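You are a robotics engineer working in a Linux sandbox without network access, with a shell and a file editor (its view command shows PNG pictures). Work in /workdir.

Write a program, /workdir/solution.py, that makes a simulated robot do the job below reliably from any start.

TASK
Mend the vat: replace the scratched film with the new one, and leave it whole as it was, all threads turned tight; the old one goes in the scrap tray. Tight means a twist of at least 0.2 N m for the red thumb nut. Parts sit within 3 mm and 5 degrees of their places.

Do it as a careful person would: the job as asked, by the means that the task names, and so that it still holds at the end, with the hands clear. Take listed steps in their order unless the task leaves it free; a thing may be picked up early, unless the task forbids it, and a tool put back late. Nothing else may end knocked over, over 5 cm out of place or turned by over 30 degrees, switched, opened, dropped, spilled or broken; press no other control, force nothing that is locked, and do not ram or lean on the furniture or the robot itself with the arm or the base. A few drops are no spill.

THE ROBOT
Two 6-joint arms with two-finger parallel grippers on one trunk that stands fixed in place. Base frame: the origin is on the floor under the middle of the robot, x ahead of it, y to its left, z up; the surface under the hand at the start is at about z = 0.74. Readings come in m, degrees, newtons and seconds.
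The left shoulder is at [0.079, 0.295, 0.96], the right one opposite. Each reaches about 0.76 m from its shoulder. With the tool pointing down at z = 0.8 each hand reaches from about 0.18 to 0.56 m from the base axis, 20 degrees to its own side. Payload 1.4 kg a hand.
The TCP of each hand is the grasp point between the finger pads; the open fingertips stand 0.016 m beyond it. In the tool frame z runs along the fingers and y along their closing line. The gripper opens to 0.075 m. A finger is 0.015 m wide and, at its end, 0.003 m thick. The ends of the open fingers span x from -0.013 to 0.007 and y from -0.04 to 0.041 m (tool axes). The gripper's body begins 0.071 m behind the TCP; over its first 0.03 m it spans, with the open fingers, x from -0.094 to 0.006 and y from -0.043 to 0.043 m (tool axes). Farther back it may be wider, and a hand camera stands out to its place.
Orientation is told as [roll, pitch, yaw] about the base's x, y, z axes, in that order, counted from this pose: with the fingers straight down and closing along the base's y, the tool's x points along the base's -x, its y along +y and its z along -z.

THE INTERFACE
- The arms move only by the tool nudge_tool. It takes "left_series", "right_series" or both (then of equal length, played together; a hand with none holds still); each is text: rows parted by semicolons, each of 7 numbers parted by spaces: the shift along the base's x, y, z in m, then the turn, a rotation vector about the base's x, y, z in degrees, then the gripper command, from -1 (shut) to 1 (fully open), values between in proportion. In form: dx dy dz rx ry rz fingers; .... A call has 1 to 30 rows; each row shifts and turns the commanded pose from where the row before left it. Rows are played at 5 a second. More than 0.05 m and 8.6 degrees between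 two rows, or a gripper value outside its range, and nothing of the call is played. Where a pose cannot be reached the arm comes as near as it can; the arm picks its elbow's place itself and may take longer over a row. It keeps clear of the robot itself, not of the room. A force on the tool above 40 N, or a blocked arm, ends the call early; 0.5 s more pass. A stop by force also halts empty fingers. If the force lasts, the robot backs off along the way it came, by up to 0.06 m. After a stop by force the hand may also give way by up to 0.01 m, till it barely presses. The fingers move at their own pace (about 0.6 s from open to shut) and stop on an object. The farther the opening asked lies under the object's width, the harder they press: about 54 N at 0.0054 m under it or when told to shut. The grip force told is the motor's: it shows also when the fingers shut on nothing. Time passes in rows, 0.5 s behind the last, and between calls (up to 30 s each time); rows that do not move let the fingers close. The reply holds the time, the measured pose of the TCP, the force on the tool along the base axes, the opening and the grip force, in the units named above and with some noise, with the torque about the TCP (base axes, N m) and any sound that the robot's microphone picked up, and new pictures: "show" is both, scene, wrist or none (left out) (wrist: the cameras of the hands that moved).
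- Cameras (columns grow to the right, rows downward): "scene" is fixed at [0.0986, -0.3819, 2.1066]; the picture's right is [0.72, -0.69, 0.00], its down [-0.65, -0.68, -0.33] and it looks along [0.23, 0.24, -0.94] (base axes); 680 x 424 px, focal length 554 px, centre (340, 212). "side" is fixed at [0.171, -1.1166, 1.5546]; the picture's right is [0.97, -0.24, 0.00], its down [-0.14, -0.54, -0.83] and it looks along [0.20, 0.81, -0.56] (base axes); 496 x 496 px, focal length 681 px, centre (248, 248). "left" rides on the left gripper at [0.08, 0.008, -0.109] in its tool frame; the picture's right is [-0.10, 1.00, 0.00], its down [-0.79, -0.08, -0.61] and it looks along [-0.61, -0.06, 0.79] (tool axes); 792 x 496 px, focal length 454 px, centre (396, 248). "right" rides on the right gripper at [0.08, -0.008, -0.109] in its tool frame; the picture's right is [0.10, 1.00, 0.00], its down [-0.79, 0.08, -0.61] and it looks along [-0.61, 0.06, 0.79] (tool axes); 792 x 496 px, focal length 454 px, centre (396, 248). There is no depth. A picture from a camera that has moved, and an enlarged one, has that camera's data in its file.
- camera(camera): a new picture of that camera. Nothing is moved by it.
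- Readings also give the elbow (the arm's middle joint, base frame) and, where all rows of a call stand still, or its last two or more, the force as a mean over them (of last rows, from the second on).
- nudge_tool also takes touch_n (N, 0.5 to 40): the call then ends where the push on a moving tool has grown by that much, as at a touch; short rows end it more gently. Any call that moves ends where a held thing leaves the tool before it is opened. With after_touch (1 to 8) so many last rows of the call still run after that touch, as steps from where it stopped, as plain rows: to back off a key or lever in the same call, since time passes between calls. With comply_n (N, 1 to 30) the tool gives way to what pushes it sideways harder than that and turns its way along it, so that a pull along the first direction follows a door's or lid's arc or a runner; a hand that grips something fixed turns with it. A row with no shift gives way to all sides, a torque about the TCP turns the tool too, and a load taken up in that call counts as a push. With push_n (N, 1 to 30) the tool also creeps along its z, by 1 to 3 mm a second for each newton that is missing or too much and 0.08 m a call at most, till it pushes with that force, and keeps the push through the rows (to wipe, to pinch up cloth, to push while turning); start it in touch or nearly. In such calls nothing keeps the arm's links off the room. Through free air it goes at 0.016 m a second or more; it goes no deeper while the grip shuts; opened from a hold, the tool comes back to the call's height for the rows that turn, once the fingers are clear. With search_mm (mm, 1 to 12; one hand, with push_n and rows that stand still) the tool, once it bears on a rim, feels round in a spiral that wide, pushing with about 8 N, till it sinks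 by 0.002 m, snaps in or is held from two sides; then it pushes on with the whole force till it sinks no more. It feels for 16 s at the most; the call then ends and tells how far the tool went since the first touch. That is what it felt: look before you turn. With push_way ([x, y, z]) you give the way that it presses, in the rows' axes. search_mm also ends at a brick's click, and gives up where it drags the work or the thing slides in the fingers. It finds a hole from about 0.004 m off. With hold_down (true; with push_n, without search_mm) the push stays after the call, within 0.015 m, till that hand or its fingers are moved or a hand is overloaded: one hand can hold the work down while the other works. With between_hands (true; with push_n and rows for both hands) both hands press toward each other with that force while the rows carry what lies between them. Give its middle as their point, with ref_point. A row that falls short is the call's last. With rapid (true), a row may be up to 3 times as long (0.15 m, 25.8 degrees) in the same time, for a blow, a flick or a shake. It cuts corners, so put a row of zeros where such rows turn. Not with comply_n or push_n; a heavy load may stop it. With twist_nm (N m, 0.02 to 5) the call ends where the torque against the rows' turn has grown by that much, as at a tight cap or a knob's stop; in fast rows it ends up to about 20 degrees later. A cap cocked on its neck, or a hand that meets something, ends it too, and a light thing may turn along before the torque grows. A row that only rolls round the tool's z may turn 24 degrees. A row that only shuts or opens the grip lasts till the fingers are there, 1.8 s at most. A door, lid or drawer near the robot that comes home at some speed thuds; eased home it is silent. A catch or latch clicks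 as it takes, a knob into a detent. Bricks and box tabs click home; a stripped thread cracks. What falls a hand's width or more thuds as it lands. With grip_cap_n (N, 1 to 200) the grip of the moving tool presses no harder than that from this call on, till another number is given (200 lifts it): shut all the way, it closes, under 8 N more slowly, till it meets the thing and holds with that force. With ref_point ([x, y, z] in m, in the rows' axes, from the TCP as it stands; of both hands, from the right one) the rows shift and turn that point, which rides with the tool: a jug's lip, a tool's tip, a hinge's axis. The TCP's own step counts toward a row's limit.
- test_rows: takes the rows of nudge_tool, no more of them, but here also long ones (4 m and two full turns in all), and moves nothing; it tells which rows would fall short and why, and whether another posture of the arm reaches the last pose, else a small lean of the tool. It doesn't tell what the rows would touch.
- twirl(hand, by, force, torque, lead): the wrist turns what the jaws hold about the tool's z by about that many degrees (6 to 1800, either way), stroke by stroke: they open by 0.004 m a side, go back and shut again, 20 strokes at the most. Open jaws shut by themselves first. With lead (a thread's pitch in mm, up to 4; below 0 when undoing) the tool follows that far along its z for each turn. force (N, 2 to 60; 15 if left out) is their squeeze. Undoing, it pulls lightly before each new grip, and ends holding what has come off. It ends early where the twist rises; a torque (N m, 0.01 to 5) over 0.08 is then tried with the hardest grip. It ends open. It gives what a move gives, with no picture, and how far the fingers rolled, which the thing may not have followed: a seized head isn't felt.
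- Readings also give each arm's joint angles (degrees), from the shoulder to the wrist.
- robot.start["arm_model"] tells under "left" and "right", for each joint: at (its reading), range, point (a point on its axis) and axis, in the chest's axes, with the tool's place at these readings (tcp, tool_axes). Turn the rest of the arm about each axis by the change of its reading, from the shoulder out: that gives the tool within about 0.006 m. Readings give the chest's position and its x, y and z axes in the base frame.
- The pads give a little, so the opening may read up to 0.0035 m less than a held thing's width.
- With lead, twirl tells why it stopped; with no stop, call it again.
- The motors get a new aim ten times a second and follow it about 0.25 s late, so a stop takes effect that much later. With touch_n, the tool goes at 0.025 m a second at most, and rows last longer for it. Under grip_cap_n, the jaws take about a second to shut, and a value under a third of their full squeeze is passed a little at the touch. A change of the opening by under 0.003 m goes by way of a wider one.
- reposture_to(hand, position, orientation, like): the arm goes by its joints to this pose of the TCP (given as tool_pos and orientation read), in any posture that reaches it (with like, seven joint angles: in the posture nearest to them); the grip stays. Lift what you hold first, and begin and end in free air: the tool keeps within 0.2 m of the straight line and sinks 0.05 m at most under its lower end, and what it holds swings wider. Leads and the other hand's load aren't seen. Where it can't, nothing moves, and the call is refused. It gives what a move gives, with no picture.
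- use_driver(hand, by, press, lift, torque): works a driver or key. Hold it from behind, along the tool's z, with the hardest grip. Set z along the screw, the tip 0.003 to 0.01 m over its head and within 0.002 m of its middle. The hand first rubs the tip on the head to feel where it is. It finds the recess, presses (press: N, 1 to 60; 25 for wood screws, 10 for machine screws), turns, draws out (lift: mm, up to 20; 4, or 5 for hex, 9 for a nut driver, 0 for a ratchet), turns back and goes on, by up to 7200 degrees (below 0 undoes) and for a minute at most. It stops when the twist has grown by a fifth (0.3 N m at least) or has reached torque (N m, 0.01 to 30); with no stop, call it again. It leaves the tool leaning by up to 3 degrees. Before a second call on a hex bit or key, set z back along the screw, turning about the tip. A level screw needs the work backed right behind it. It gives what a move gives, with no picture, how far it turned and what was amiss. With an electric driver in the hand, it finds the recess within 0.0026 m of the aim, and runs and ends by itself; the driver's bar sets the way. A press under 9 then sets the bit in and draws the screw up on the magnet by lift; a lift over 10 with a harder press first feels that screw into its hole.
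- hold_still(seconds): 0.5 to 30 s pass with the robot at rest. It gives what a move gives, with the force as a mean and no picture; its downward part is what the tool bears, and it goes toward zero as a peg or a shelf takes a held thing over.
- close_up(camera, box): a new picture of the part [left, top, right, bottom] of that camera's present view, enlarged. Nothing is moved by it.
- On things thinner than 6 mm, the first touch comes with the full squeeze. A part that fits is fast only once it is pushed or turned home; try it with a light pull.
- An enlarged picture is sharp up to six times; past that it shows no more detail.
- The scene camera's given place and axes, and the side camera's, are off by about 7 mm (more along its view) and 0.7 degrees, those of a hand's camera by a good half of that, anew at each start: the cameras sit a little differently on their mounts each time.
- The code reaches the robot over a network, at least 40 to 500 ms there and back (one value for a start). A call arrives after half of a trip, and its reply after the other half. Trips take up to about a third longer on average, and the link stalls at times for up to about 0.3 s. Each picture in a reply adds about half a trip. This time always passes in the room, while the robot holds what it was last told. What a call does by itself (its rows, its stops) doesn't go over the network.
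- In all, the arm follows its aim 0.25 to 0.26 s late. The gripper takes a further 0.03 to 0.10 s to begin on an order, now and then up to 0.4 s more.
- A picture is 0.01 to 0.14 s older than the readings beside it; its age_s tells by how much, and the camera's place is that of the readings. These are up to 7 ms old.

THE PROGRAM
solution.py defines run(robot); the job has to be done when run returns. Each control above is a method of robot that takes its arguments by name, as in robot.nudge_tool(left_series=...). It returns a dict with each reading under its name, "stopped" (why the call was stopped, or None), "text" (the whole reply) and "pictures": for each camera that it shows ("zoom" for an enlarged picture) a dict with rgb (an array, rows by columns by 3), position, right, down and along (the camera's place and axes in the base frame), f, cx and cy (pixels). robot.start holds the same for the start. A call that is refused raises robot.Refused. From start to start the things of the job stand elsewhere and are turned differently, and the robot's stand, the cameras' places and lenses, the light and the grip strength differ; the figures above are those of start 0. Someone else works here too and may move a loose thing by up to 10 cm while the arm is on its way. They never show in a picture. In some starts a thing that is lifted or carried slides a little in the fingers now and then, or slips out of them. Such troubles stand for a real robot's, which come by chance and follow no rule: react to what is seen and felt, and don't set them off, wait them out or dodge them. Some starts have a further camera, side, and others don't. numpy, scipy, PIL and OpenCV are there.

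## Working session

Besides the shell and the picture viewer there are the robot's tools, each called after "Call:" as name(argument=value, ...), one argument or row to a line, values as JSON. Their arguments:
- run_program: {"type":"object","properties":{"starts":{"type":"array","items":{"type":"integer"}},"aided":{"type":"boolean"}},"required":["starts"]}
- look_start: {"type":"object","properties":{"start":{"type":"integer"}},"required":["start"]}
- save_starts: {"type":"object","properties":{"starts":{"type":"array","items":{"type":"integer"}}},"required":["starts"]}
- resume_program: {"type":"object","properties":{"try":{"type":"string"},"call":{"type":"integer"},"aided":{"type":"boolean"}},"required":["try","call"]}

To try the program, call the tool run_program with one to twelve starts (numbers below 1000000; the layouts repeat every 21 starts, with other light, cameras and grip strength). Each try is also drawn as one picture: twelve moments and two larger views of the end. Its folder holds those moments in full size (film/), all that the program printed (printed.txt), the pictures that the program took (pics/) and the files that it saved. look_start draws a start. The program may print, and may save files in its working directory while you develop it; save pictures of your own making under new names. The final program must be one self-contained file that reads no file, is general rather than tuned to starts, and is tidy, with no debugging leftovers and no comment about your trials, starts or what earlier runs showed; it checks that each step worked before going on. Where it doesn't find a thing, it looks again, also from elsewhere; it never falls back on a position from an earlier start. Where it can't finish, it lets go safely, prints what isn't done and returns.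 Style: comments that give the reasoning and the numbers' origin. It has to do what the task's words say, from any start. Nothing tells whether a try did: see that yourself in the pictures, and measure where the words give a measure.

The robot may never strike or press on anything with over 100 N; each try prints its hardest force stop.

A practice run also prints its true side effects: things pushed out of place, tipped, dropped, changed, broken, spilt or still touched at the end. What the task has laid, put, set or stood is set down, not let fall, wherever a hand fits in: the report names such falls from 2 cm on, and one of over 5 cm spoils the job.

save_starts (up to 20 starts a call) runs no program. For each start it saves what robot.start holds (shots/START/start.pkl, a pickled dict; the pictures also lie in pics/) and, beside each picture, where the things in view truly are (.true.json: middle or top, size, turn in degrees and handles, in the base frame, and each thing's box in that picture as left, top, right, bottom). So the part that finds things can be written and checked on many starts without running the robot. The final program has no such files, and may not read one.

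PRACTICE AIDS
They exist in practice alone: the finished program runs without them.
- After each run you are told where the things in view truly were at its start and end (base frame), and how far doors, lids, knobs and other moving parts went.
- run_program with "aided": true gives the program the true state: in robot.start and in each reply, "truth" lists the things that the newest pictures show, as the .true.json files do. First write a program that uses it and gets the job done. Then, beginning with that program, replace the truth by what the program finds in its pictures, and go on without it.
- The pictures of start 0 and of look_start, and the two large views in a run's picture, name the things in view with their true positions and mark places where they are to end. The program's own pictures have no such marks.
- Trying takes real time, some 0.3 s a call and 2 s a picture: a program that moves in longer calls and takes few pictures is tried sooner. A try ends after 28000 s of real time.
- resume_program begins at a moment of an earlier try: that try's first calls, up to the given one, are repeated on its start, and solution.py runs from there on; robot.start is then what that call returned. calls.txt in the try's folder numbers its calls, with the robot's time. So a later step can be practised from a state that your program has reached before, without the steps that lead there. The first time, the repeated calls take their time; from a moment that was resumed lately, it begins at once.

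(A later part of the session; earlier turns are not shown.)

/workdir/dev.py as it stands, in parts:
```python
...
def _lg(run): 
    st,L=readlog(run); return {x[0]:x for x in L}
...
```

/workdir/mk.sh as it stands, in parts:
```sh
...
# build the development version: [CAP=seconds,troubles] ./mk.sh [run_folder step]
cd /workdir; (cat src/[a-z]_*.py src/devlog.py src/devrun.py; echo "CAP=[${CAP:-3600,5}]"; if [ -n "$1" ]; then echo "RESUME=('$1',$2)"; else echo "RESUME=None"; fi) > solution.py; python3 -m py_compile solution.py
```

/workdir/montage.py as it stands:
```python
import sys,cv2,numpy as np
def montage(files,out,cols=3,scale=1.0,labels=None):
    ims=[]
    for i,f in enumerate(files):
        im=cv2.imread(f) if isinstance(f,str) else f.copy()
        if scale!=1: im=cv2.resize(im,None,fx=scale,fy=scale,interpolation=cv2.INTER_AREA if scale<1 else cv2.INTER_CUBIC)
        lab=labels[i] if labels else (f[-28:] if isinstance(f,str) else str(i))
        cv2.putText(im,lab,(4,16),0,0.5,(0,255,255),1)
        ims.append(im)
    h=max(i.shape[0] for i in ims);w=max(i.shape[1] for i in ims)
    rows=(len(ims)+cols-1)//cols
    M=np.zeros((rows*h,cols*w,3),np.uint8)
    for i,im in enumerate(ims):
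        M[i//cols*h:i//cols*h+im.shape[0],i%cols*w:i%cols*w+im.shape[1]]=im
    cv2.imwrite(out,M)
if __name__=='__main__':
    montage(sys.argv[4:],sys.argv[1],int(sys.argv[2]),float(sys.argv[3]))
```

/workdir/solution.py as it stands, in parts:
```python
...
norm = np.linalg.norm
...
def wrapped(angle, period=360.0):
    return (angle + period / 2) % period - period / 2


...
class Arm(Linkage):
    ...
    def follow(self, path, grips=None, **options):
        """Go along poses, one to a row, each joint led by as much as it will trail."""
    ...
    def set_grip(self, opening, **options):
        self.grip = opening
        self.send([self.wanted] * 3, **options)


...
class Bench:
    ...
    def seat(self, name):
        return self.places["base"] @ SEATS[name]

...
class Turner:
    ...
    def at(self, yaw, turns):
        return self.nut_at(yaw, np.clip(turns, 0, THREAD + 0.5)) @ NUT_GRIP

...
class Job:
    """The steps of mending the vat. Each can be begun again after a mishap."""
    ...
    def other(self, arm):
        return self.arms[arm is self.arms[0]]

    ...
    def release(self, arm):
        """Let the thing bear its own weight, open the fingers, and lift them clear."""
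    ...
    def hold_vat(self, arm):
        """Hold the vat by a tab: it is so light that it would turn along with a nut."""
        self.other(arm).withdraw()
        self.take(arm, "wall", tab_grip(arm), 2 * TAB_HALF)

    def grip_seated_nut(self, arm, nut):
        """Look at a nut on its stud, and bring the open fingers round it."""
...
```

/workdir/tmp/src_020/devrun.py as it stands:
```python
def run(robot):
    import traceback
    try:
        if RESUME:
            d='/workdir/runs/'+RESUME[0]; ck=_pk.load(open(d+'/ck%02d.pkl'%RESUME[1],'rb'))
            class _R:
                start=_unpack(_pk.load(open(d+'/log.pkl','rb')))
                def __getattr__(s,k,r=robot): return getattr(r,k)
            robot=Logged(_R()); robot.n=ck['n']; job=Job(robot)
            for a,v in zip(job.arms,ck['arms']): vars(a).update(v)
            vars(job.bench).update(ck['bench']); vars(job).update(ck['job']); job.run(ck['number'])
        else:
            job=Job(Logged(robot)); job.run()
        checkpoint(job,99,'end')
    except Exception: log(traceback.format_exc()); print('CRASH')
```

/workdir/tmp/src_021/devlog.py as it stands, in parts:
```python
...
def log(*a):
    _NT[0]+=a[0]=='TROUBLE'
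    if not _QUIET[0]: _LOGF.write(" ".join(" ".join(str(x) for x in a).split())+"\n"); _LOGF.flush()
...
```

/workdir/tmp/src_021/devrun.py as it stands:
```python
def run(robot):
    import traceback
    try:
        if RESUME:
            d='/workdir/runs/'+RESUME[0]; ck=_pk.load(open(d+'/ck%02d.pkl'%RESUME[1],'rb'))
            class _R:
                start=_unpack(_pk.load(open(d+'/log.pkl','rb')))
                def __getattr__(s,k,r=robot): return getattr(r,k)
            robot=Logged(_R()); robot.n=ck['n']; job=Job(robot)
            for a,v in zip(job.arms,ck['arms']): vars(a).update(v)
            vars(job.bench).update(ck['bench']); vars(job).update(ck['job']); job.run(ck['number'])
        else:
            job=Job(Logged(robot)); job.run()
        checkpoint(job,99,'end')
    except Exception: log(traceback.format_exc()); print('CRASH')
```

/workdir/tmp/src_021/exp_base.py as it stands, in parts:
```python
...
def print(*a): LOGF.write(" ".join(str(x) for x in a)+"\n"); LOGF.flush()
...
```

```bash
cd /workdir && cat dev.py | head -60; cat runs/021_start43/printed.txt | head -30; python3 - <<'E' 2>&1 | cut -c1-400 | head -30
exec(open('/workdir/dev.py').read())
L=_lg('/workdir/runs/021_start43')
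k=max(L) if isinstance(L,dict) else len(L)-1
for i in range(k,0,-1):
    r=L[i][3]
    if len(r.get('truth',[]))>6:
        for x in r['truth']: print(x)
        break
E
```

```text
import glob,json,pickle,time,sys,os
for _f in sorted(glob.glob('/workdir/src/[a-z]_*.py')): exec(compile(open(_f).read(),_f,'exec'))
from montage import montage
np.set_printoptions(precision=2,suppress=True,linewidth=170)
def load(f):
    f=f[:-4] if f.endswith('.png') else f
    p=json.load(open(f+'.json')); p['rgb']=cv2.imread(f+'.png')[...,::-1].copy(); return p
def overlay(pic,scene,group,place=None,K=2,im=None,col=(0,255,0),crop=False):
    if im is None: im=cv2.resize((255*(pic.colour[...,::-1]/255.)**.7).astype('uint8'),None,fx=K,fy=K,interpolation=cv2.INTER_CUBIC)
    if place is not None: scene=moved(scene,group,place)
    _,uv,_,lk,_=expected_edges(pic,scene,group)
    for u,l in zip(uv,lk): cv2.circle(im,tuple(np.round(((u+.5)*K-.5)*8).astype(int)),8,col if l[0]!=l[1] else (255,255,0),-1,cv2.LINE_AA,3)
    if crop and len(uv):
        a=np.maximum(uv.min(0)*K-20,0).astype(int);b=(uv.max(0)*K+20).astype(int); im=im[a[1]:b[1],a[0]:b[0]]
    return im
def vat_scene(O):
    return [(SHAPES['base'],O),(SHAPES['old film'],O@shift(z=.01)),(SHAPES['ring'],O@shift(z=.02)),(SHAPES['wall'],O@shift(z=.03)),(NUT,O@shift(.102,0,.058)),(NUT,O@shift(-.102,0,.058))]
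def truth(st):
    t=json.load(open(f'/workdir/shots/{st%21}/pics/000_scene.true.json'))['things']
    n=[np.array(x['centre']) for x in t if x['name']=='red thumb nut']; c=(n[0]+n[1])/2
    f=[x for x in t if x['name']=='new film'][0]; tr=[x for x in t if x['name']=='scrap tray' and 'top' in x][0]
    return {'base':lying(c[0],c[1],np.degrees(np.arctan2(*(n[1]-n[0])[1::-1]))),'new film':lying(*f['centre'][:2],f['yaw']),'tray':lying(*tr['top'][:2],tr['yaw'])}
MNT={'left':from_axes([-.0975,.99523,0],[-.7870,-.0771,-.61215],[-.6092,-.0597,.79075],[.08,.0079,-.109]),'right':from_axes([.0975,.99523,0],[-.7870,.0771,-.61215],[-.6092,.0597,.79075],[.08,-.0079,-.109])}
_cwd=os.getcwd(); os.chdir('/workdir/tmp'); exec(open('/workdir/src/devlog.py').read()); os.chdir(_cwd)
log=print
import functools as _ft
@_ft.lru_cache(4)
def _lg(run): 
    st,L=readlog(run); return {x[0]:x for x in L}
def snapload(f):
    """picture, scene, group, fitted place of a snap"""
    f=f[:-4]+'.pkl'; run=f.split('/snap/')[0]; n=int(f.split('/snap/')[1][:4])
    place,sc,group,fit=pickle.load(open(f,'rb'))
    pic=Picture(list(_unpack(_lg(run)[n][3])['pictures'].values())[0]); pic.place=place
    def sh(s):
        if isinstance(s,str): return SHAPES[s]
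        o=Shape(0); vars(o).update(s); return o
    return pic,[(sh(s),p) for s,p in sc],group,fit
def grid(ims,cols,w,h,out='/workdir/tmp/m.png',names=None):
    o=[]
    for i,im in enumerate(ims):
        k=min(w/im.shape[1],h/im.shape[0]); im=cv2.resize(im,None,fx=k,fy=k,interpolation=cv2.INTER_AREA if k<1 else cv2.INTER_CUBIC)[:h,:w]
        c=np.zeros((h,w,3),'uint8'); c[:im.shape[0],:im.shape[1]]=im
        if names: cv2.putText(c,names[i],(2,14),0,.5,(0,0,0),3); cv2.putText(c,names[i],(2,14),0,.5,(255,255,255))
        o.append(c)
    while len(o)%cols: o.append(np.zeros((h,w,3),'uint8'))
    cv2.imwrite(out,np.vstack([np.hstack(o[i:i+cols]) for i in range(0,len(o),cols)]))
def show(fs,cols=3,w=440,h=276):
    grid([cv2.imread(f) for f in fs],cols,w,h,names=[f.split('_start')[-1].replace('/snap/',' ').replace('/pics/',' ')[:-4] for f in fs])
TN={'base':'vat bottom frame','new film':'new film','old film':'scratched film','ring':'sealing ring','wall':'vat wall'}
def tru(r,name):
    for x in r.get('truth',[]):
        if x['name']==TN[name] and 'centre' in x: return x
The vat is mended.
{'name': 'vat bottom frame', 'centre': [0.501, 0.122, 0.774], 'size': [0.236, 0.12, 0.067], 'yaw': -36.0, 'tilt': 0, 'foot_top_z': [0.74, 0.807]}
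{'name': 'new film', 'centre': [0.501, 0.122, 0.755], 'size': [0.236, 0.12, 0.01], 'yaw': -36.0, 'tilt': 0, 'foot_top_z': [0.75, 0.76]}
{'name': 'sealing ring', 'centre': [0.501, 0.122, 0.765], 'size': [0.236, 0.12, 0.01], 'yaw': -36.0, 'tilt': 0, 'foot_top_z': [0.76, 0.77]}
{'name': 'vat wall', 'centre': [0.501, 0.122, 0.784], 'size': [0.236, 0.12, 0.028], 'yaw': -36.0, 'tilt': 0, 'foot_top_z': [0.77, 0.798]}
{'name': 'red thumb nut', 'centre': [0.418, 0.182, 0.805], 'size': [0.027, 0.027, 0.015], 'yaw': -97.0, 'tilt': 0, 'foot_top_z': [0.798, 0.813]}
{'name': 'red thumb nut', 'centre': [0.583, 0.062, 0.805], 'size': [0.027, 0.027, 0.015], 'yaw': -49.0, 'tilt': 0, 'foot_top_z': [0.798, 0.813]}
{'name': 'scratched film', 'centre': [0.68, -0.124, 0.749], 'size': [0.236, 0.12, 0.01], 'yaw': -54.0, 'tilt': 0, 'foot_top_z': [0.744, 0.754]}
{'name': 'scrap tray', 'top': [0.68, -0.128, 0.744], 'size': [0.268, 0.158], 'yaw': -54.0}
{'name': 'square keep', 'centre': [0.141, 0.608, 0.777], 'size': [0.052, 0.052, 0.074], 'yaw': -39.0, 'tilt': 0, 'foot_top_z': [0.74, 0.814]}
{'name': 'timbered storey', 'centre': [0.078, 0.544, 0.763], 'size': [0.046, 0.046, 0.046], 'yaw': -53.0, 'tilt': 0, 'foot_top_z': [0.74, 0.786]}
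{'name': 'keep roof', 'centre': [0.014, 0.481, 0.765], 'size': [0.052, 0.052, 0.05], 'yaw': -41.0, 'tilt': 0, 'foot_top_z': [0.74, 0.79]}
{'name': 'plain wall', 'centre': [0.014, 0.658, 0.766], 'size': [0.117, 0.014, 0.052], 'yaw': -43.0, 'tilt': 0, 'foot_top_z': [0.74, 0.792]}
{'name': 'plain wall', 'centre': [-0.035, 0.608, 0.766], 'size': [0.117, 0.014, 0.052], 'yaw': -49.0, 'tilt': 0, 'foot_top_z': [0.74, 0.792]}
{'name': 'plain wall', 'centre': [-0.085, 0.559, 0.766], 'size': [0.117, 0.014, 0.052], 'yaw': -42.0, 'tilt': 0, 'foot_top_z': [0.74, 0.792]}
{'name': 'gate wall', 'centre': [-0.134, 0.509, 0.766], 'size': [0.117, 0.014, 0.052], 'yaw': -47.0, 'tilt': 0, 'foot_top_z': [0.74, 0.792]}
```

```bash
cd /workdir && ls -d runs/016*; grep -n "" runs/016*/out.txt | tail -90 | cut -c1-200 | head -100
```

```text
runs/016_start12
runs/016_start14
runs/016_start15
runs/016_start19
runs/016_start9
runs/016_start15/out.txt:75:124 291.9 15 miss [-6.36 0.18 -0.78 -0.07 1.06 3.74] F [-0.7 -0.4 0.3] [0.04 0.04 0.48] o 0.0249 54.9
runs/016_start15/out.txt:76:NUT [0.42, 0.191, 0.805] -101.0 0 vat [0.4, 0.091, 0.784] -101.0 0 hand [413.54 177.7 814.73]
runs/016_start15/out.txt:77:126 294.1 12 miss [-5.56 1.68 -0.68 -0.07 1.06 4.71] F [-1.6 -1.1 -0.6] [0.08 0.04 0.49] o 0.0249 55.0
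runs/016_start15/out.txt:78:NUT [0.42, 0.191, 0.805] -101.0 0 vat [0.401, 0.091, 0.784] -101.0 0 hand [414.36 179.41 814.83]
runs/016_start19/out.txt:1:VAR 7 3 0
runs/016_start19/out.txt:2:calib 1.1063217029775732 [-0. -0.12 -0.23 -2.49 -3.27 1.22 0. -1.09 1.63 -8.76 -4. 0. ] [-0. -0. -0.67 -0.16 0.03 -0. ] [0.02 0. 0.04]
runs/016_start19/out.txt:3:calib 4.174862380542212 [ 0. -0.68 0.66 -2.98 -3.07 2.98 -0. -0.88 1.14 -9.76 -3.94 -0. ] [-0. 0. -1.4 0.18 -0.28 -0. ] [-0.48 -0.06 0.23]
runs/016_start19/out.txt:4:calib 5.872802092881065 [-0. -1. 0.63 -2.93 -2.84 3.44 -0. -0.95 1.31 -9.2 -4.77 0. ] [ 0. 0. -1.53 0.31 0.09 -0. ] [-0.69 0.02 0.22]
runs/016_start19/out.txt:5:calib 0.1321718911339011 [ 0. -0.09 -0.16 -0.32 -1.34 0.5 0. -1.09 1.62 -8.79 -4. 0. ] [ 0. -0. 0.12 0.03 0.02 -0. ] [-0. 0. -0.01]
runs/016_start19/out.txt:6:calib 1.1186841630463757 [-0. -0.29 0.53 -0.76 -2.4 -2.05 0. -1.12 1.5 -9.21 -3.91 -0. ] [ 0. -0. 1.37 0.01 -0.06 -0. ] [ 0.04 -0.15 -0.21]
runs/016_start19/out.txt:7:calib 2.138865748263148 [ 0. -0.36 0.64 -0.96 -2.71 -2.28 -0. -1.14 1.52 -9.05 -4.54 -0. ] [-0. 0. 1.27 -0.27 -0.11 0. ] [-0.24 -0.19 -0.17]
runs/016_start19/out.txt:8:look 0.75 639 [-0.33 -0.85 -0.15 -0.19 -0.06 -0.15]
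runs/016_start19/out.txt:9:settle 2 [-0. 0.2 -0.32 -0.03 -0.08 0.08] [ 0.07 -0.26 0.01 -0.15 -0.01 0.19]
runs/016_start19/out.txt:10:look 0.74 586 [ 0.02 -1. -0.39 -0.09 -0.01 0.21]
runs/016_start19/out.txt:11:settle 3 [ 0.8 -0.4 0.04 -0.11 -0.17 -0.04] [ 0.14 0. 0.15 -0.32 0.16 0.27]
runs/016_start19/out.txt:12:37 75.1 turned 1.0 real 23 miss [ 0.72 1.11 0.2 0.18 -0.12 0.12] F [0.9 1.1 0. ] [-0.08 0.02 0. ] o 0.0253 55.0
runs/016_start19/out.txt:13:NUT [0.435, 0.225, 0.806] -116.0 0 vat [0.392, 0.132, 0.784] -114.0 0 hand [445.44 206.7 816.63]
runs/016_start19/out.txt:14:39 81.7 turned 1.5 real 22 miss [ 0.49 0.58 0.12 0.16 -0.22 -0.21] F [0.6 0. 0.5] [ 0.02 0.14 -0.01] o 0.0253 54.8
runs/016_start19/out.txt:15:40 87.8 turned 2.0 real 22 miss [ 0.5 0.87 0.16 0.31 -0.06 -0.15] F [ 0.9 0.5 -0.2] [-0.01 0.08 0. ] o 0.0253 55.4
runs/016_start19/out.txt:16:41 94.0 turned 2.5 real 22 miss [ 0.19 0.66 -0.42 0.28 -0.15 -0.17] F [0. 0.1 0. ] [-0.06 0.02 0. ] o 0.0253 54.7
runs/016_start19/out.txt:17:NUT [0.434, 0.225, 0.808] 62.0 0 vat [0.392, 0.132, 0.784] -114.0 0 hand [444.91 206.26 817.52]
runs/016_start19/out.txt:18:43 100.5 turned 3.0 real 21 miss [ 0.8 1.05 0.21 0.53 -0.03 -0.21] F [ 0.1 1.2 -0.2] [-0.05 0.06 -0.04] o 0.0253 55.0
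runs/016_start19/out.txt:19:44 106.5 turned 3.5 real 21 miss [ 1.2 0.78 -0.22 0.28 -0.15 0.03] F [-0.5 1.1 0. ] [-0.08 0.01 0. ] o 0.0253 55.3
runs/016_start19/out.txt:20:45 112.7 turned 4.0 real 19 miss [ 1.5 1.87 0.12 0.69 -0.17 0.07] F [-0.3 0.8 0.1] [-0.07 -0.15 0.02] o 0.0253 55.3
runs/016_start19/out.txt:21:NUT [0.435, 0.225, 0.809] -118.0 0 vat [0.393, 0.132, 0.784] -115.0 0 hand [446.22 207.47 819.55]
runs/016_start19/out.txt:22:47 119.2 turned 4.5 real 19 miss [ 1.08 1.15 -0.45 0.57 -0.24 -0.16] F [0.1 0. 0.5] [-0.05 0.01 -0.03] o 0.0253 55.1
runs/016_start19/out.txt:23:48 125.3 turned 5.0 real 20 miss [ 1.61 1.58 -1.08 0.58 -0.13 0.27] F [-1.3 1. 0.2] [-0.07 -0.32 0.01] o 0.0253 54.8
runs/016_start19/out.txt:24:49 131.9 turned 5.5 real 19 miss [ 1.19 1.56 -0.59 0.68 -0.16 0.18] F [1.3 0.3 0.5] [-0.13 -0.13 -0.05] o 0.0253 55.4
runs/016_start19/out.txt:25:NUT [0.435, 0.225, 0.811] 62.0 0 vat [0.393, 0.132, 0.784] -115.0 0 hand [445.91 207.16 820.35]
runs/016_start19/out.txt:26:51 138.4 turned 6.0 real 19 miss [ 1.08 1.74 -0.57 0.76 -0.3 -0.15] F [2.8 1.7 0.3] [ 0.01 0.15 -0.01] o 0.0253 54.4
runs/016_start19/out.txt:27:NUT [0.435, 0.225, 0.811] -118.0 0 vat [0.393, 0.132, 0.784] -115.0 0 hand [445.8 207.34 820.87]
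runs/016_start19/out.txt:28:53 144.9 turned 6.5 real 17 miss [ 0.98 1.84 -1.31 0.87 -0.23 0.09] F [-0.2 1.3 0.7] [-0.01 0.02 -0.01] o 0.0253 55.2
runs/016_start19/out.txt:29:NUT [0.435, 0.225, 0.812] 62.0 1 vat [0.392, 0.132, 0.784] -115.0 0 hand [445.7 207.44 820.62]
runs/016_start19/out.txt:30:55 151.5 turned 7.0 real 20 miss [ 0.85 1.74 -1.34 0.88 -0.52 0.11] F [ 0.1 1.2 -0.4] [-0.01 -0.01 -0.01] o 0.0253 55.2
runs/016_start19/out.txt:31:NUT [0.435, 0.225, 0.812] -118.0 1 vat [0.392, 0.132, 0.784] -115.0 0 hand [445.57 207.34 821.09]
runs/016_start19/out.txt:32:57 154.0 pull miss [ 0.91 -0.31 -1.01 0.55 -0.52 0.18] F [ 0.4 0. -0.5] [0.03 0.02 0. ] o 0.0253 55.0
runs/016_start19/out.txt:33:NUT pulled [0.435, 0.222, 0.82] -118.0 0 vat [0.392, 0.132, 0.784] -115.0 0 hand [445.63 205.28 829.44]
runs/016_start19/out.txt:34:settle 3 [ 0. -0.37 0.17 0.12 -0. -0.06] [-0.45 0.05 -0.58 0.38 0.17 -0.5 ]
runs/016_start19/out.txt:35:63 161.2 down miss [ 0.33 -2.41 5.8 -0.03 -0.45 -0.18] F [-0.3 0.4 2.5] [-0.03 -0.01 -0.02] o 0.0253 55.1
runs/016_start19/out.txt:36:NUT down [0.437, 0.22, 0.815] -119.0 0 vat [0.392, 0.132, 0.784] -115.0 0 hand [448.04 203.2 824.24]
runs/016_start19/out.txt:37:65 167.5 started miss [ 0.44 -4.11 5.82 -0.27 0.11 0.21] F [ 0.5 -0.4 4.4] [-0.02 0.06 -0.01] o 0.0253 54.2
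runs/016_start19/out.txt:38:NUT [0.438, 0.223, 0.815] 62.0 1 vat [0.392, 0.132, 0.784] -115.0 0 hand [450. 209.47 824.27]
runs/016_start19/out.txt:39:NUT released [0.434, 0.216, 0.81] 66.0 47 vat [0.392, 0.132, 0.784] -115.0 0 hand [445.71 210.37 819.84]
runs/016_start9/out.txt:1:VAR 9 0 0
runs/016_start9/out.txt:2:calib 0.5575689320018716 [ 0. -0.11 -0.24 -2.26 1.94 -0.74 -0. -1.09 1.63 -8.76 -4. 0. ] [ 0. -0. -0.55 -0. -0.04 0. ] [ 0.01 -0. 0.03]
runs/016_start9/out.txt:3:calib 1.2785122789774888 [ 0. -0.31 0.1 -2.41 0.79 -3.34 -0. -1.07 1.7 -8.37 -4.03 -0. ] [ 0. -0. -0.27 0.02 -0.08 -0. ] [-0.22 0.1 0.17]
runs/016_start9/out.txt:4:calib 4.440273035575144 [-0. -0.77 0.45 -2.63 0.63 -2.92 0. -1.03 1.63 -8.34 -4.97 0. ] [-0. -0. -1.21 0.48 0.11 0. ] [-0.37 0.15 0.2 ]
runs/016_start9/out.txt:5:calib 1.0499015886583627 [ 0. 0.18 0.37 1.24 3.78 -1.33 -0. -1.12 1.55 -8.82 -4. 0. ] [-0. 0. -0.09 -0.1 -0.05 0. ] [0. 0. 0.01]
runs/016_start9/out.txt:6:calib 1.6646129225525432 [ 0. -0.08 0.74 1.14 3.15 -3.38 -0. -1.06 1.47 -8.88 -3.76 0. ] [-0. -0. -0.58 0.04 -0.1 0. ] [-0.32 -0.07 0.11]
runs/016_start9/out.txt:7:calib 3.308981218166162 [ 0. 0.03 0.81 0.83 2.61 -3.41 -0. -1.1 1.47 -8.82 -3.96 -0. ] [-0. -0. -0.95 -0.37 -0.38 0. ] [-0.81 -0.22 0.24]
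runs/016_start9/out.txt:8:look 0.7 668 [ 0.42 -1.28 -0.3 -0.07 -0.1 -0.43]
runs/016_start9/out.txt:9:settle 3 [ 0.56 0.75 1.49 0.13 -0.04 0.03] [-0.11 -0.39 0.07 -0.19 -0.06 -0.07]
runs/016_start9/out.txt:10:look 0.81 490 [ 0.09 -0.27 -0.07 0.1 0.04 0.09]
runs/016_start9/out.txt:11:settle 7 [-0.69 0.27 -1.12 -0.08 0.31 -0.11] [ 0. -0.44 -0.06 0.07 -0.03 0.03]
runs/016_start9/out.txt:12:42 72.6 turned 1.0 real 21 miss [-0.41 -0.34 -0.57 0.13 0.07 -0.42] F [ 0.4 -1. -1. ] [-0.02 0.02 -0.05] o 0.0256 54.5
runs/016_start9/out.txt:13:NUT [0.454, 0.212, 0.806] -112.0 0 vat [0.418, 0.117, 0.784] -110.0 0 hand [465.15 204.56 816.46]
runs/016_start9/out.txt:14:44 78.7 turned 1.5 real 21 miss [ 0.09 0.17 -1.05 0.11 -0.03 -0.24] F [ 0.4 0. -0.2] [ 0.06 0.26 -0.04] o 0.0255 54.4
runs/016_start9/out.txt:15:45 84.6 turned 2.0 real 21 miss [ 0.19 0.35 -0.27 0.11 0.06 0.08] F [-1.2 0. -0.5] [-0.08 -0.27 0.01] o 0.0255 54.3
runs/016_start9/out.txt:16:46 90.6 turned 2.5 real 22 miss [-0.32 0.67 -0.65 0.01 -0.01 -0.05] F [-0.4 0.7 -0.7] [ 0. 0. -0.06] o 0.0254 54.0
runs/016_start9/out.txt:17:NUT [0.453, 0.213, 0.808] 66.0 0 vat [0.418, 0.117, 0.784] -110.0 0 hand [465.24 205.57 817.88]
runs/016_start9/out.txt:18:48 96.7 turned 3.0 real 20 miss [-0.12 0.69 0.55 -0.17 0.02 -0.35] F [-1.1 0.3 -0.4] [ 0. -0.13 -0.02] o 0.0253 54.3
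runs/016_start9/out.txt:19:49 102.5 turned 3.5 real 21 miss [-0.22 -0.21 -1.15 -0.39 -0.04 -0.18] F [-1.7 0.7 -0.9] [0.04 0.02 0. ] o 0.0252 53.9
runs/016_start9/out.txt:20:50 108.5 turned 4.0 real 20 miss [-0.23 0.68 0.28 -0.21 -0.17 -0.29] F [ 2.2 -0.7 0. ] [ 0.07 0.08 -0.04] o 0.0252 54.2
runs/016_start9/out.txt:21:NUT [0.453, 0.213, 0.809] -117.0 0 vat [0.418, 0.117, 0.784] -110.0 0 hand [465.33 205.58 820.31]
runs/016_start9/out.txt:22:52 114.6 turned 4.5 real 19 miss [-0.22 -0.24 0.25 -0.4 -0.04 0.02] F [ 0.2 -0.3 0. ] [-0.02 -0.3 -0.06] o 0.0252 54.1
runs/016_start9/out.txt:23:53 120.6 turned 5.0 real 18 miss [-0.13 -0.12 0.46 -0.61 -0.1 -0.11] F [ 1.2 -1.3 0.7] [-0.01 0.02 0.01] o 0.0252 54.6
runs/016_start9/out.txt:24:54 126.6 turned 5.5 real 17 miss [-0.03 0.48 -0.72 -0.31 -0.15 -0.1 ] F [ 0.1 -0.3 -1. ] [ 0.01 0.03 -0.07] o 0.0252 53.9
runs/016_start9/out.txt:25:NUT [0.454, 0.213, 0.811] 61.0 0 vat [0.418, 0.117, 0.784] -110.0 0 hand [465.53 205.37 820.81]
runs/016_start9/out.txt:26:56 132.7 turned 6.0 real 18 miss [ 0.07 -0.22 0.56 -0.6 -0.1 -0.21] F [ 2.4 0.4 -0.1] [ 0. -0.05 0.01] o 0.0252 53.4
runs/016_start9/out.txt:27:NUT [0.454, 0.213, 0.811] -120.0 0 vat [0.418, 0.117, 0.784] -110.0 0 hand [465.63 204.67 822.59]
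runs/016_start9/out.txt:28:58 138.8 turned 6.5 real 16 miss [-0.73 -0.3 0.83 -1.08 0.08 0.08] F [-0.3 -1. 0.6] [-0.06 -0.01 -0.01] o 0.0253 54.1
runs/016_start9/out.txt:29:NUT [0.454, 0.214, 0.812] 60.0 2 vat [0.418, 0.117, 0.784] -110.0 0 hand [464.82 204.6 823.36]
runs/016_start9/out.txt:30:60 144.7 turned 7.0 real 17 miss [-1.72 0.09 0.11 -0.85 0.24 0.03] F [ 0.4 -0.7 -0.3] [-0.02 -0.03 -0.04] o 0.0252 54.0
runs/016_start9/out.txt:31:NUT [0.453, 0.214, 0.812] -119.0 2 vat [0.418, 0.118, 0.784] -110.0 0 hand [463.84 204.99 823.13]
runs/016_start9/out.txt:32:62 150.6 turned 7.5 real 16 miss [-1.33 -0.74 0.02 -0.88 0.14 0.21] F [ 0.3 -0.6 0. ] [-0.05 -0.03 0. ] o 0.0253 54.4
runs/016_start9/out.txt:33:NUT [0.453, 0.214, 0.812] 60.0 2 vat [0.418, 0.118, 0.784] -110.0 0 hand [464.23 204.16 823.55]
runs/016_start9/out.txt:34:64 156.7 turned 8.0 real 17 miss [-1.33 -0.21 0.53 -1.08 0.08 0.08] F [ 0.5 0.3 -0.4] [-0.03 -0.01 -0.02] o 0.0253 54.2
runs/016_start9/out.txt:35:NUT [0.453, 0.214, 0.812] -121.0 2 vat [0.418, 0.118, 0.784] -110.0 0 hand [464.22 204.69 824.56]
runs/016_start9/out.txt:36:66 162.8 turned 8.5 real 18 miss [-1.33 -0.3 0.89 -1.35 0.32 0.31] F [ 0.4 -0.8 0.3] [-0.04 0.04 -0.01] o 0.0255 54.1
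runs/016_start9/out.txt:37:NUT [0.453, 0.214, 0.813] 58.0 2 vat [0.418, 0.118, 0.784] -110.0 0 hand [464.23 204.59 825.42]
runs/016_start9/out.txt:38:68 168.7 turned 9.0 real 17 miss [-1.54 -0.7 0.2 -1.46 0.24 0.28] F [-1.4 0.3 -0.3] [-0.05 -0.02 0.01] o 0.0254 53.5
runs/016_start9/out.txt:39:NUT [0.453, 0.214, 0.812] -121.0 2 vat [0.418, 0.118, 0.784] -110.0 0 hand [464.02 204.19 825.23]
runs/016_start9/out.txt:40:70 170.8 pull miss [ 0.16 3.38 0.42 -0.52 -0.23 0.28] F [ 0.3 -0.3 -0.5] [-0.05 0.02 0. ] o 0.0254 53.6
runs/016_start9/out.txt:41:NUT pulled [0.455, 0.219, 0.82] -121.0 1 vat [0.418, 0.118, 0.784] -110.0 0 hand [465.72 208.26 833.46]
runs/016_start9/out.txt:42:settle 11 [ 0.78 2.65 1.29 -0.01 -0.12 0.24] [ 0.45 1.12 0.24 -0.62 0.61 0.56]
runs/016_start9/out.txt:43:85 183.4 down miss [ 0.76 3.47 6.88 -0.19 -0.58 0.33] F [ 0.1 -1.2 2.9] [0.04 0.02 0.02] o 0.0254 53.7
runs/016_start9/out.txt:44:NUT down [0.455, 0.219, 0.815] -121.0 1 vat [0.418, 0.118, 0.784] -110.0 0 hand [466.31 208.38 827.92]
runs/016_start9/out.txt:45:87 189.3 started miss [ 6.85 2.35 3.73 -0.53 -1.28 0.56] F [ 3.9 -2.7 1.6] [-0.04 0.03 0.01] o 0.0254 53.7
runs/016_start9/out.txt:46:NUT [0.46, 0.207, 0.811] 59.0 2 vat [0.418, 0.118, 0.784] -110.0 0 hand [474.18 215.24 824.77]
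runs/016_start9/out.txt:47:NUT released [0.462, 0.205, 0.808] 66.0 48 vat [0.418, 0.118, 0.784] -110.0 0 hand [469.13 216.93 824.54]
```

```bash
cd /workdir && grep -h '!!' runs/021*/out.txt | sed -E 's/[-0-9.]+/N/g' | cut -c1-150 | sort | uniq -c | sort -rn | head -12
cat > src/devexp.py <<'E'
def _nutyaw(job,arm):
    r=job.eyes.robot.last; p=job.bench.seat(arm.side+' nut')[:3,3]
    n=sorted([x for x in r.get('truth',[]) if 'nut' in x['name']],key=lambda x:norm(np.array(x['centre'])-p))
    w=[x for x in r.get('truth',[]) if x['name']=='vat wall']
    return ('%.0f'%wrapped(n[0]['yaw']-w[0]['yaw']) if n and w else '?'), (w[0]['foot_top_z'] if w else '?')
def _probe(job,arm):
    holder,nut=job.other(arm),arm.side+' nut'
    job.hold_vat(holder); t=job.grip_seated_nut(arm,nut)
    log('PROBE',arm.side,'before',_nutyaw(job,arm))
    arm.set_grip(0,grip_cap_n=200)
    log('PROBE',arm.side,'gripped',_nutyaw(job,arm),arm.twist)
    yaw=0
    def go(step,n,stop):
        nonlocal yaw; o=[]
        for _ in range(n):
            yaw+=step; arm.follow([t.at(yaw,0)]); o.append('%.2f@%s'%(arm.twist,_nutyaw(job,arm)[0]))
            if arm.twist>stop: break
        log('PROBE',arm.side,step,*o,_nutyaw(job,arm)[1])
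    go(1,8,9); go(3,12,9); go(-3,12,.5); go(-1.5,25,.5); go(1,10,9); go(-1.5,12,.5)
    job.release(arm); job.release(holder)
_steps=Job.steps
def _more(self):
    s=_steps(self); l,r=self.arms
    return s[:18]+[('probe left',_probe,self,l),('probe right',_probe,self,r)]+s[18:]
Job.steps=_more
E
sed -i 's#src/devlog.py src/devrun.py;#src/devlog.py $EXP src/devrun.py;#' mk.sh; EXP=src/devexp.py CAP=5400,6 ./mk.sh; grep -n "solution.py\|src/" mock.py | head; timeout 280 python3 mock.py 4 2>&1 | tail -3 | cut -c1-200; grep PROBE tmp/mock4/out.txt | cut -c1-200 | head -5
```

```text
     10 !! N test_rows ["right hand would fall short:row N, N, N, N, N, N (row N: the arm would meet the robot's body; short by N m and N degrees; no clear po
      8 !! N nudge_tool ['stopped:stopped in row N (right hand): the torque grew by the amount asked; the commanded pose is now the measured one', 'stopped in
      7 !! N nudge_tool ['stopped:stopped in row N (left hand): the torque grew by the amount asked; the commanded pose is now the measured one', 'stopped in 
      6 !! N test_rows ["left hand would fall short:row N, N, N, N, N, N, N, N, N, N (row N: the arm would meet the robot's body; short by N m and N degrees; 
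      6 !! N test_rows ["left hand would fall short:row N (row N: the arm would meet the robot's body; short by N m and N degrees; no clear posture reaches th
      4 !! N test_rows ["right hand would fall short:row N (row N: the arm would meet the robot's body; short by N m and N degrees; no clear posture reaches t
      4 !! N test_rows ["left hand would fall short:row N, N, N (row N: the arm would meet the robot's body; short by N m and N degrees; another posture of th
      3 !! N test_rows ["left hand would fall short:row N, N, N, N (row N: the arm would meet the robot's body; short by N m and N degrees; another posture of
      3 !! N test_rows ["left hand would fall short:row N, N (row N: the arm would meet the robot's body; short by N m and N degrees; no clear posture reaches
      2 !! N test_rows ["right hand would fall short:row N, N, N, N, N (row N: the arm would meet the robot's body; short by N m and N degrees; no clear postu
      2 !! N test_rows ["left hand would fall short:row N (row N: the arm would meet the robot's body; short by N m and N degrees; another posture of the arm 
      1 !! N test_rows ["right hand would fall short:row N, N, N, N (row N: the arm would meet the robot's body; short by N m and N degrees; no clear posture 
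3:for f in sorted(glob.glob('/workdir/src/[a-z]_*.py'))+['/workdir/src/devlog.py']: exec(compile(open(f).read(),f,'exec'))
The vat is mended.
4 t 1120 cpu 76 tests 37 ['base', 'new film', 'ring', 'wall'] {'left nut': np.float64(0.0), 'right nut': np.float64(5.188214511046378e-06)} home [-23.   4.   0.] tray 1
```

```bash
cd /workdir && sed -i "3s#+\['/workdir/src/devlog.py'\]#+['/workdir/src/devlog.py']+(['/workdir/'+__import__('os').environ['EXP']] if 'EXP' in __import__('os').environ else [])#" mock.py && EXP=src/devexp.py timeout 280 python3 mock.py 4 2>&1 | tail -3 | cut -c1-200; grep PROBE tmp/mock4/out.txt | cut -c1-200 | head -5; tail -3 solution.py
```

```text
The vat is mended.
4 t 1326 cpu 82 tests 39 ['base', 'new film', 'ring', 'wall'] {'left nut': np.float64(0.0002749611277162256), 'right nut': np.float64(0.00024986694587333865)} home [-23.   4.   0.] tray 1
PROBE left before ('?', '?')
PROBE left gripped ('?', '?') 0.6
PROBE left 1 0.00@? 0.00@? 0.00@? 0.00@? 0.00@? 0.00@? 0.00@? 0.00@? ?
PROBE left 3 0.00@? 0.00@? 0.00@? 0.00@? 0.00@? 0.00@? 0.00@? 0.00@? 0.00@? 0.00@? 0.00@? 0.00@? ?
PROBE left -3 0.00@? 0.00@? 0.00@? 0.00@? 0.00@? 0.00@? 0.00@? 0.00@? 0.00@? 0.00@? 0.00@? 0.00@? ?
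    except Exception: log(traceback.format_exc()); print('CRASH')
CAP=[5400,6]
RESUME=None
```

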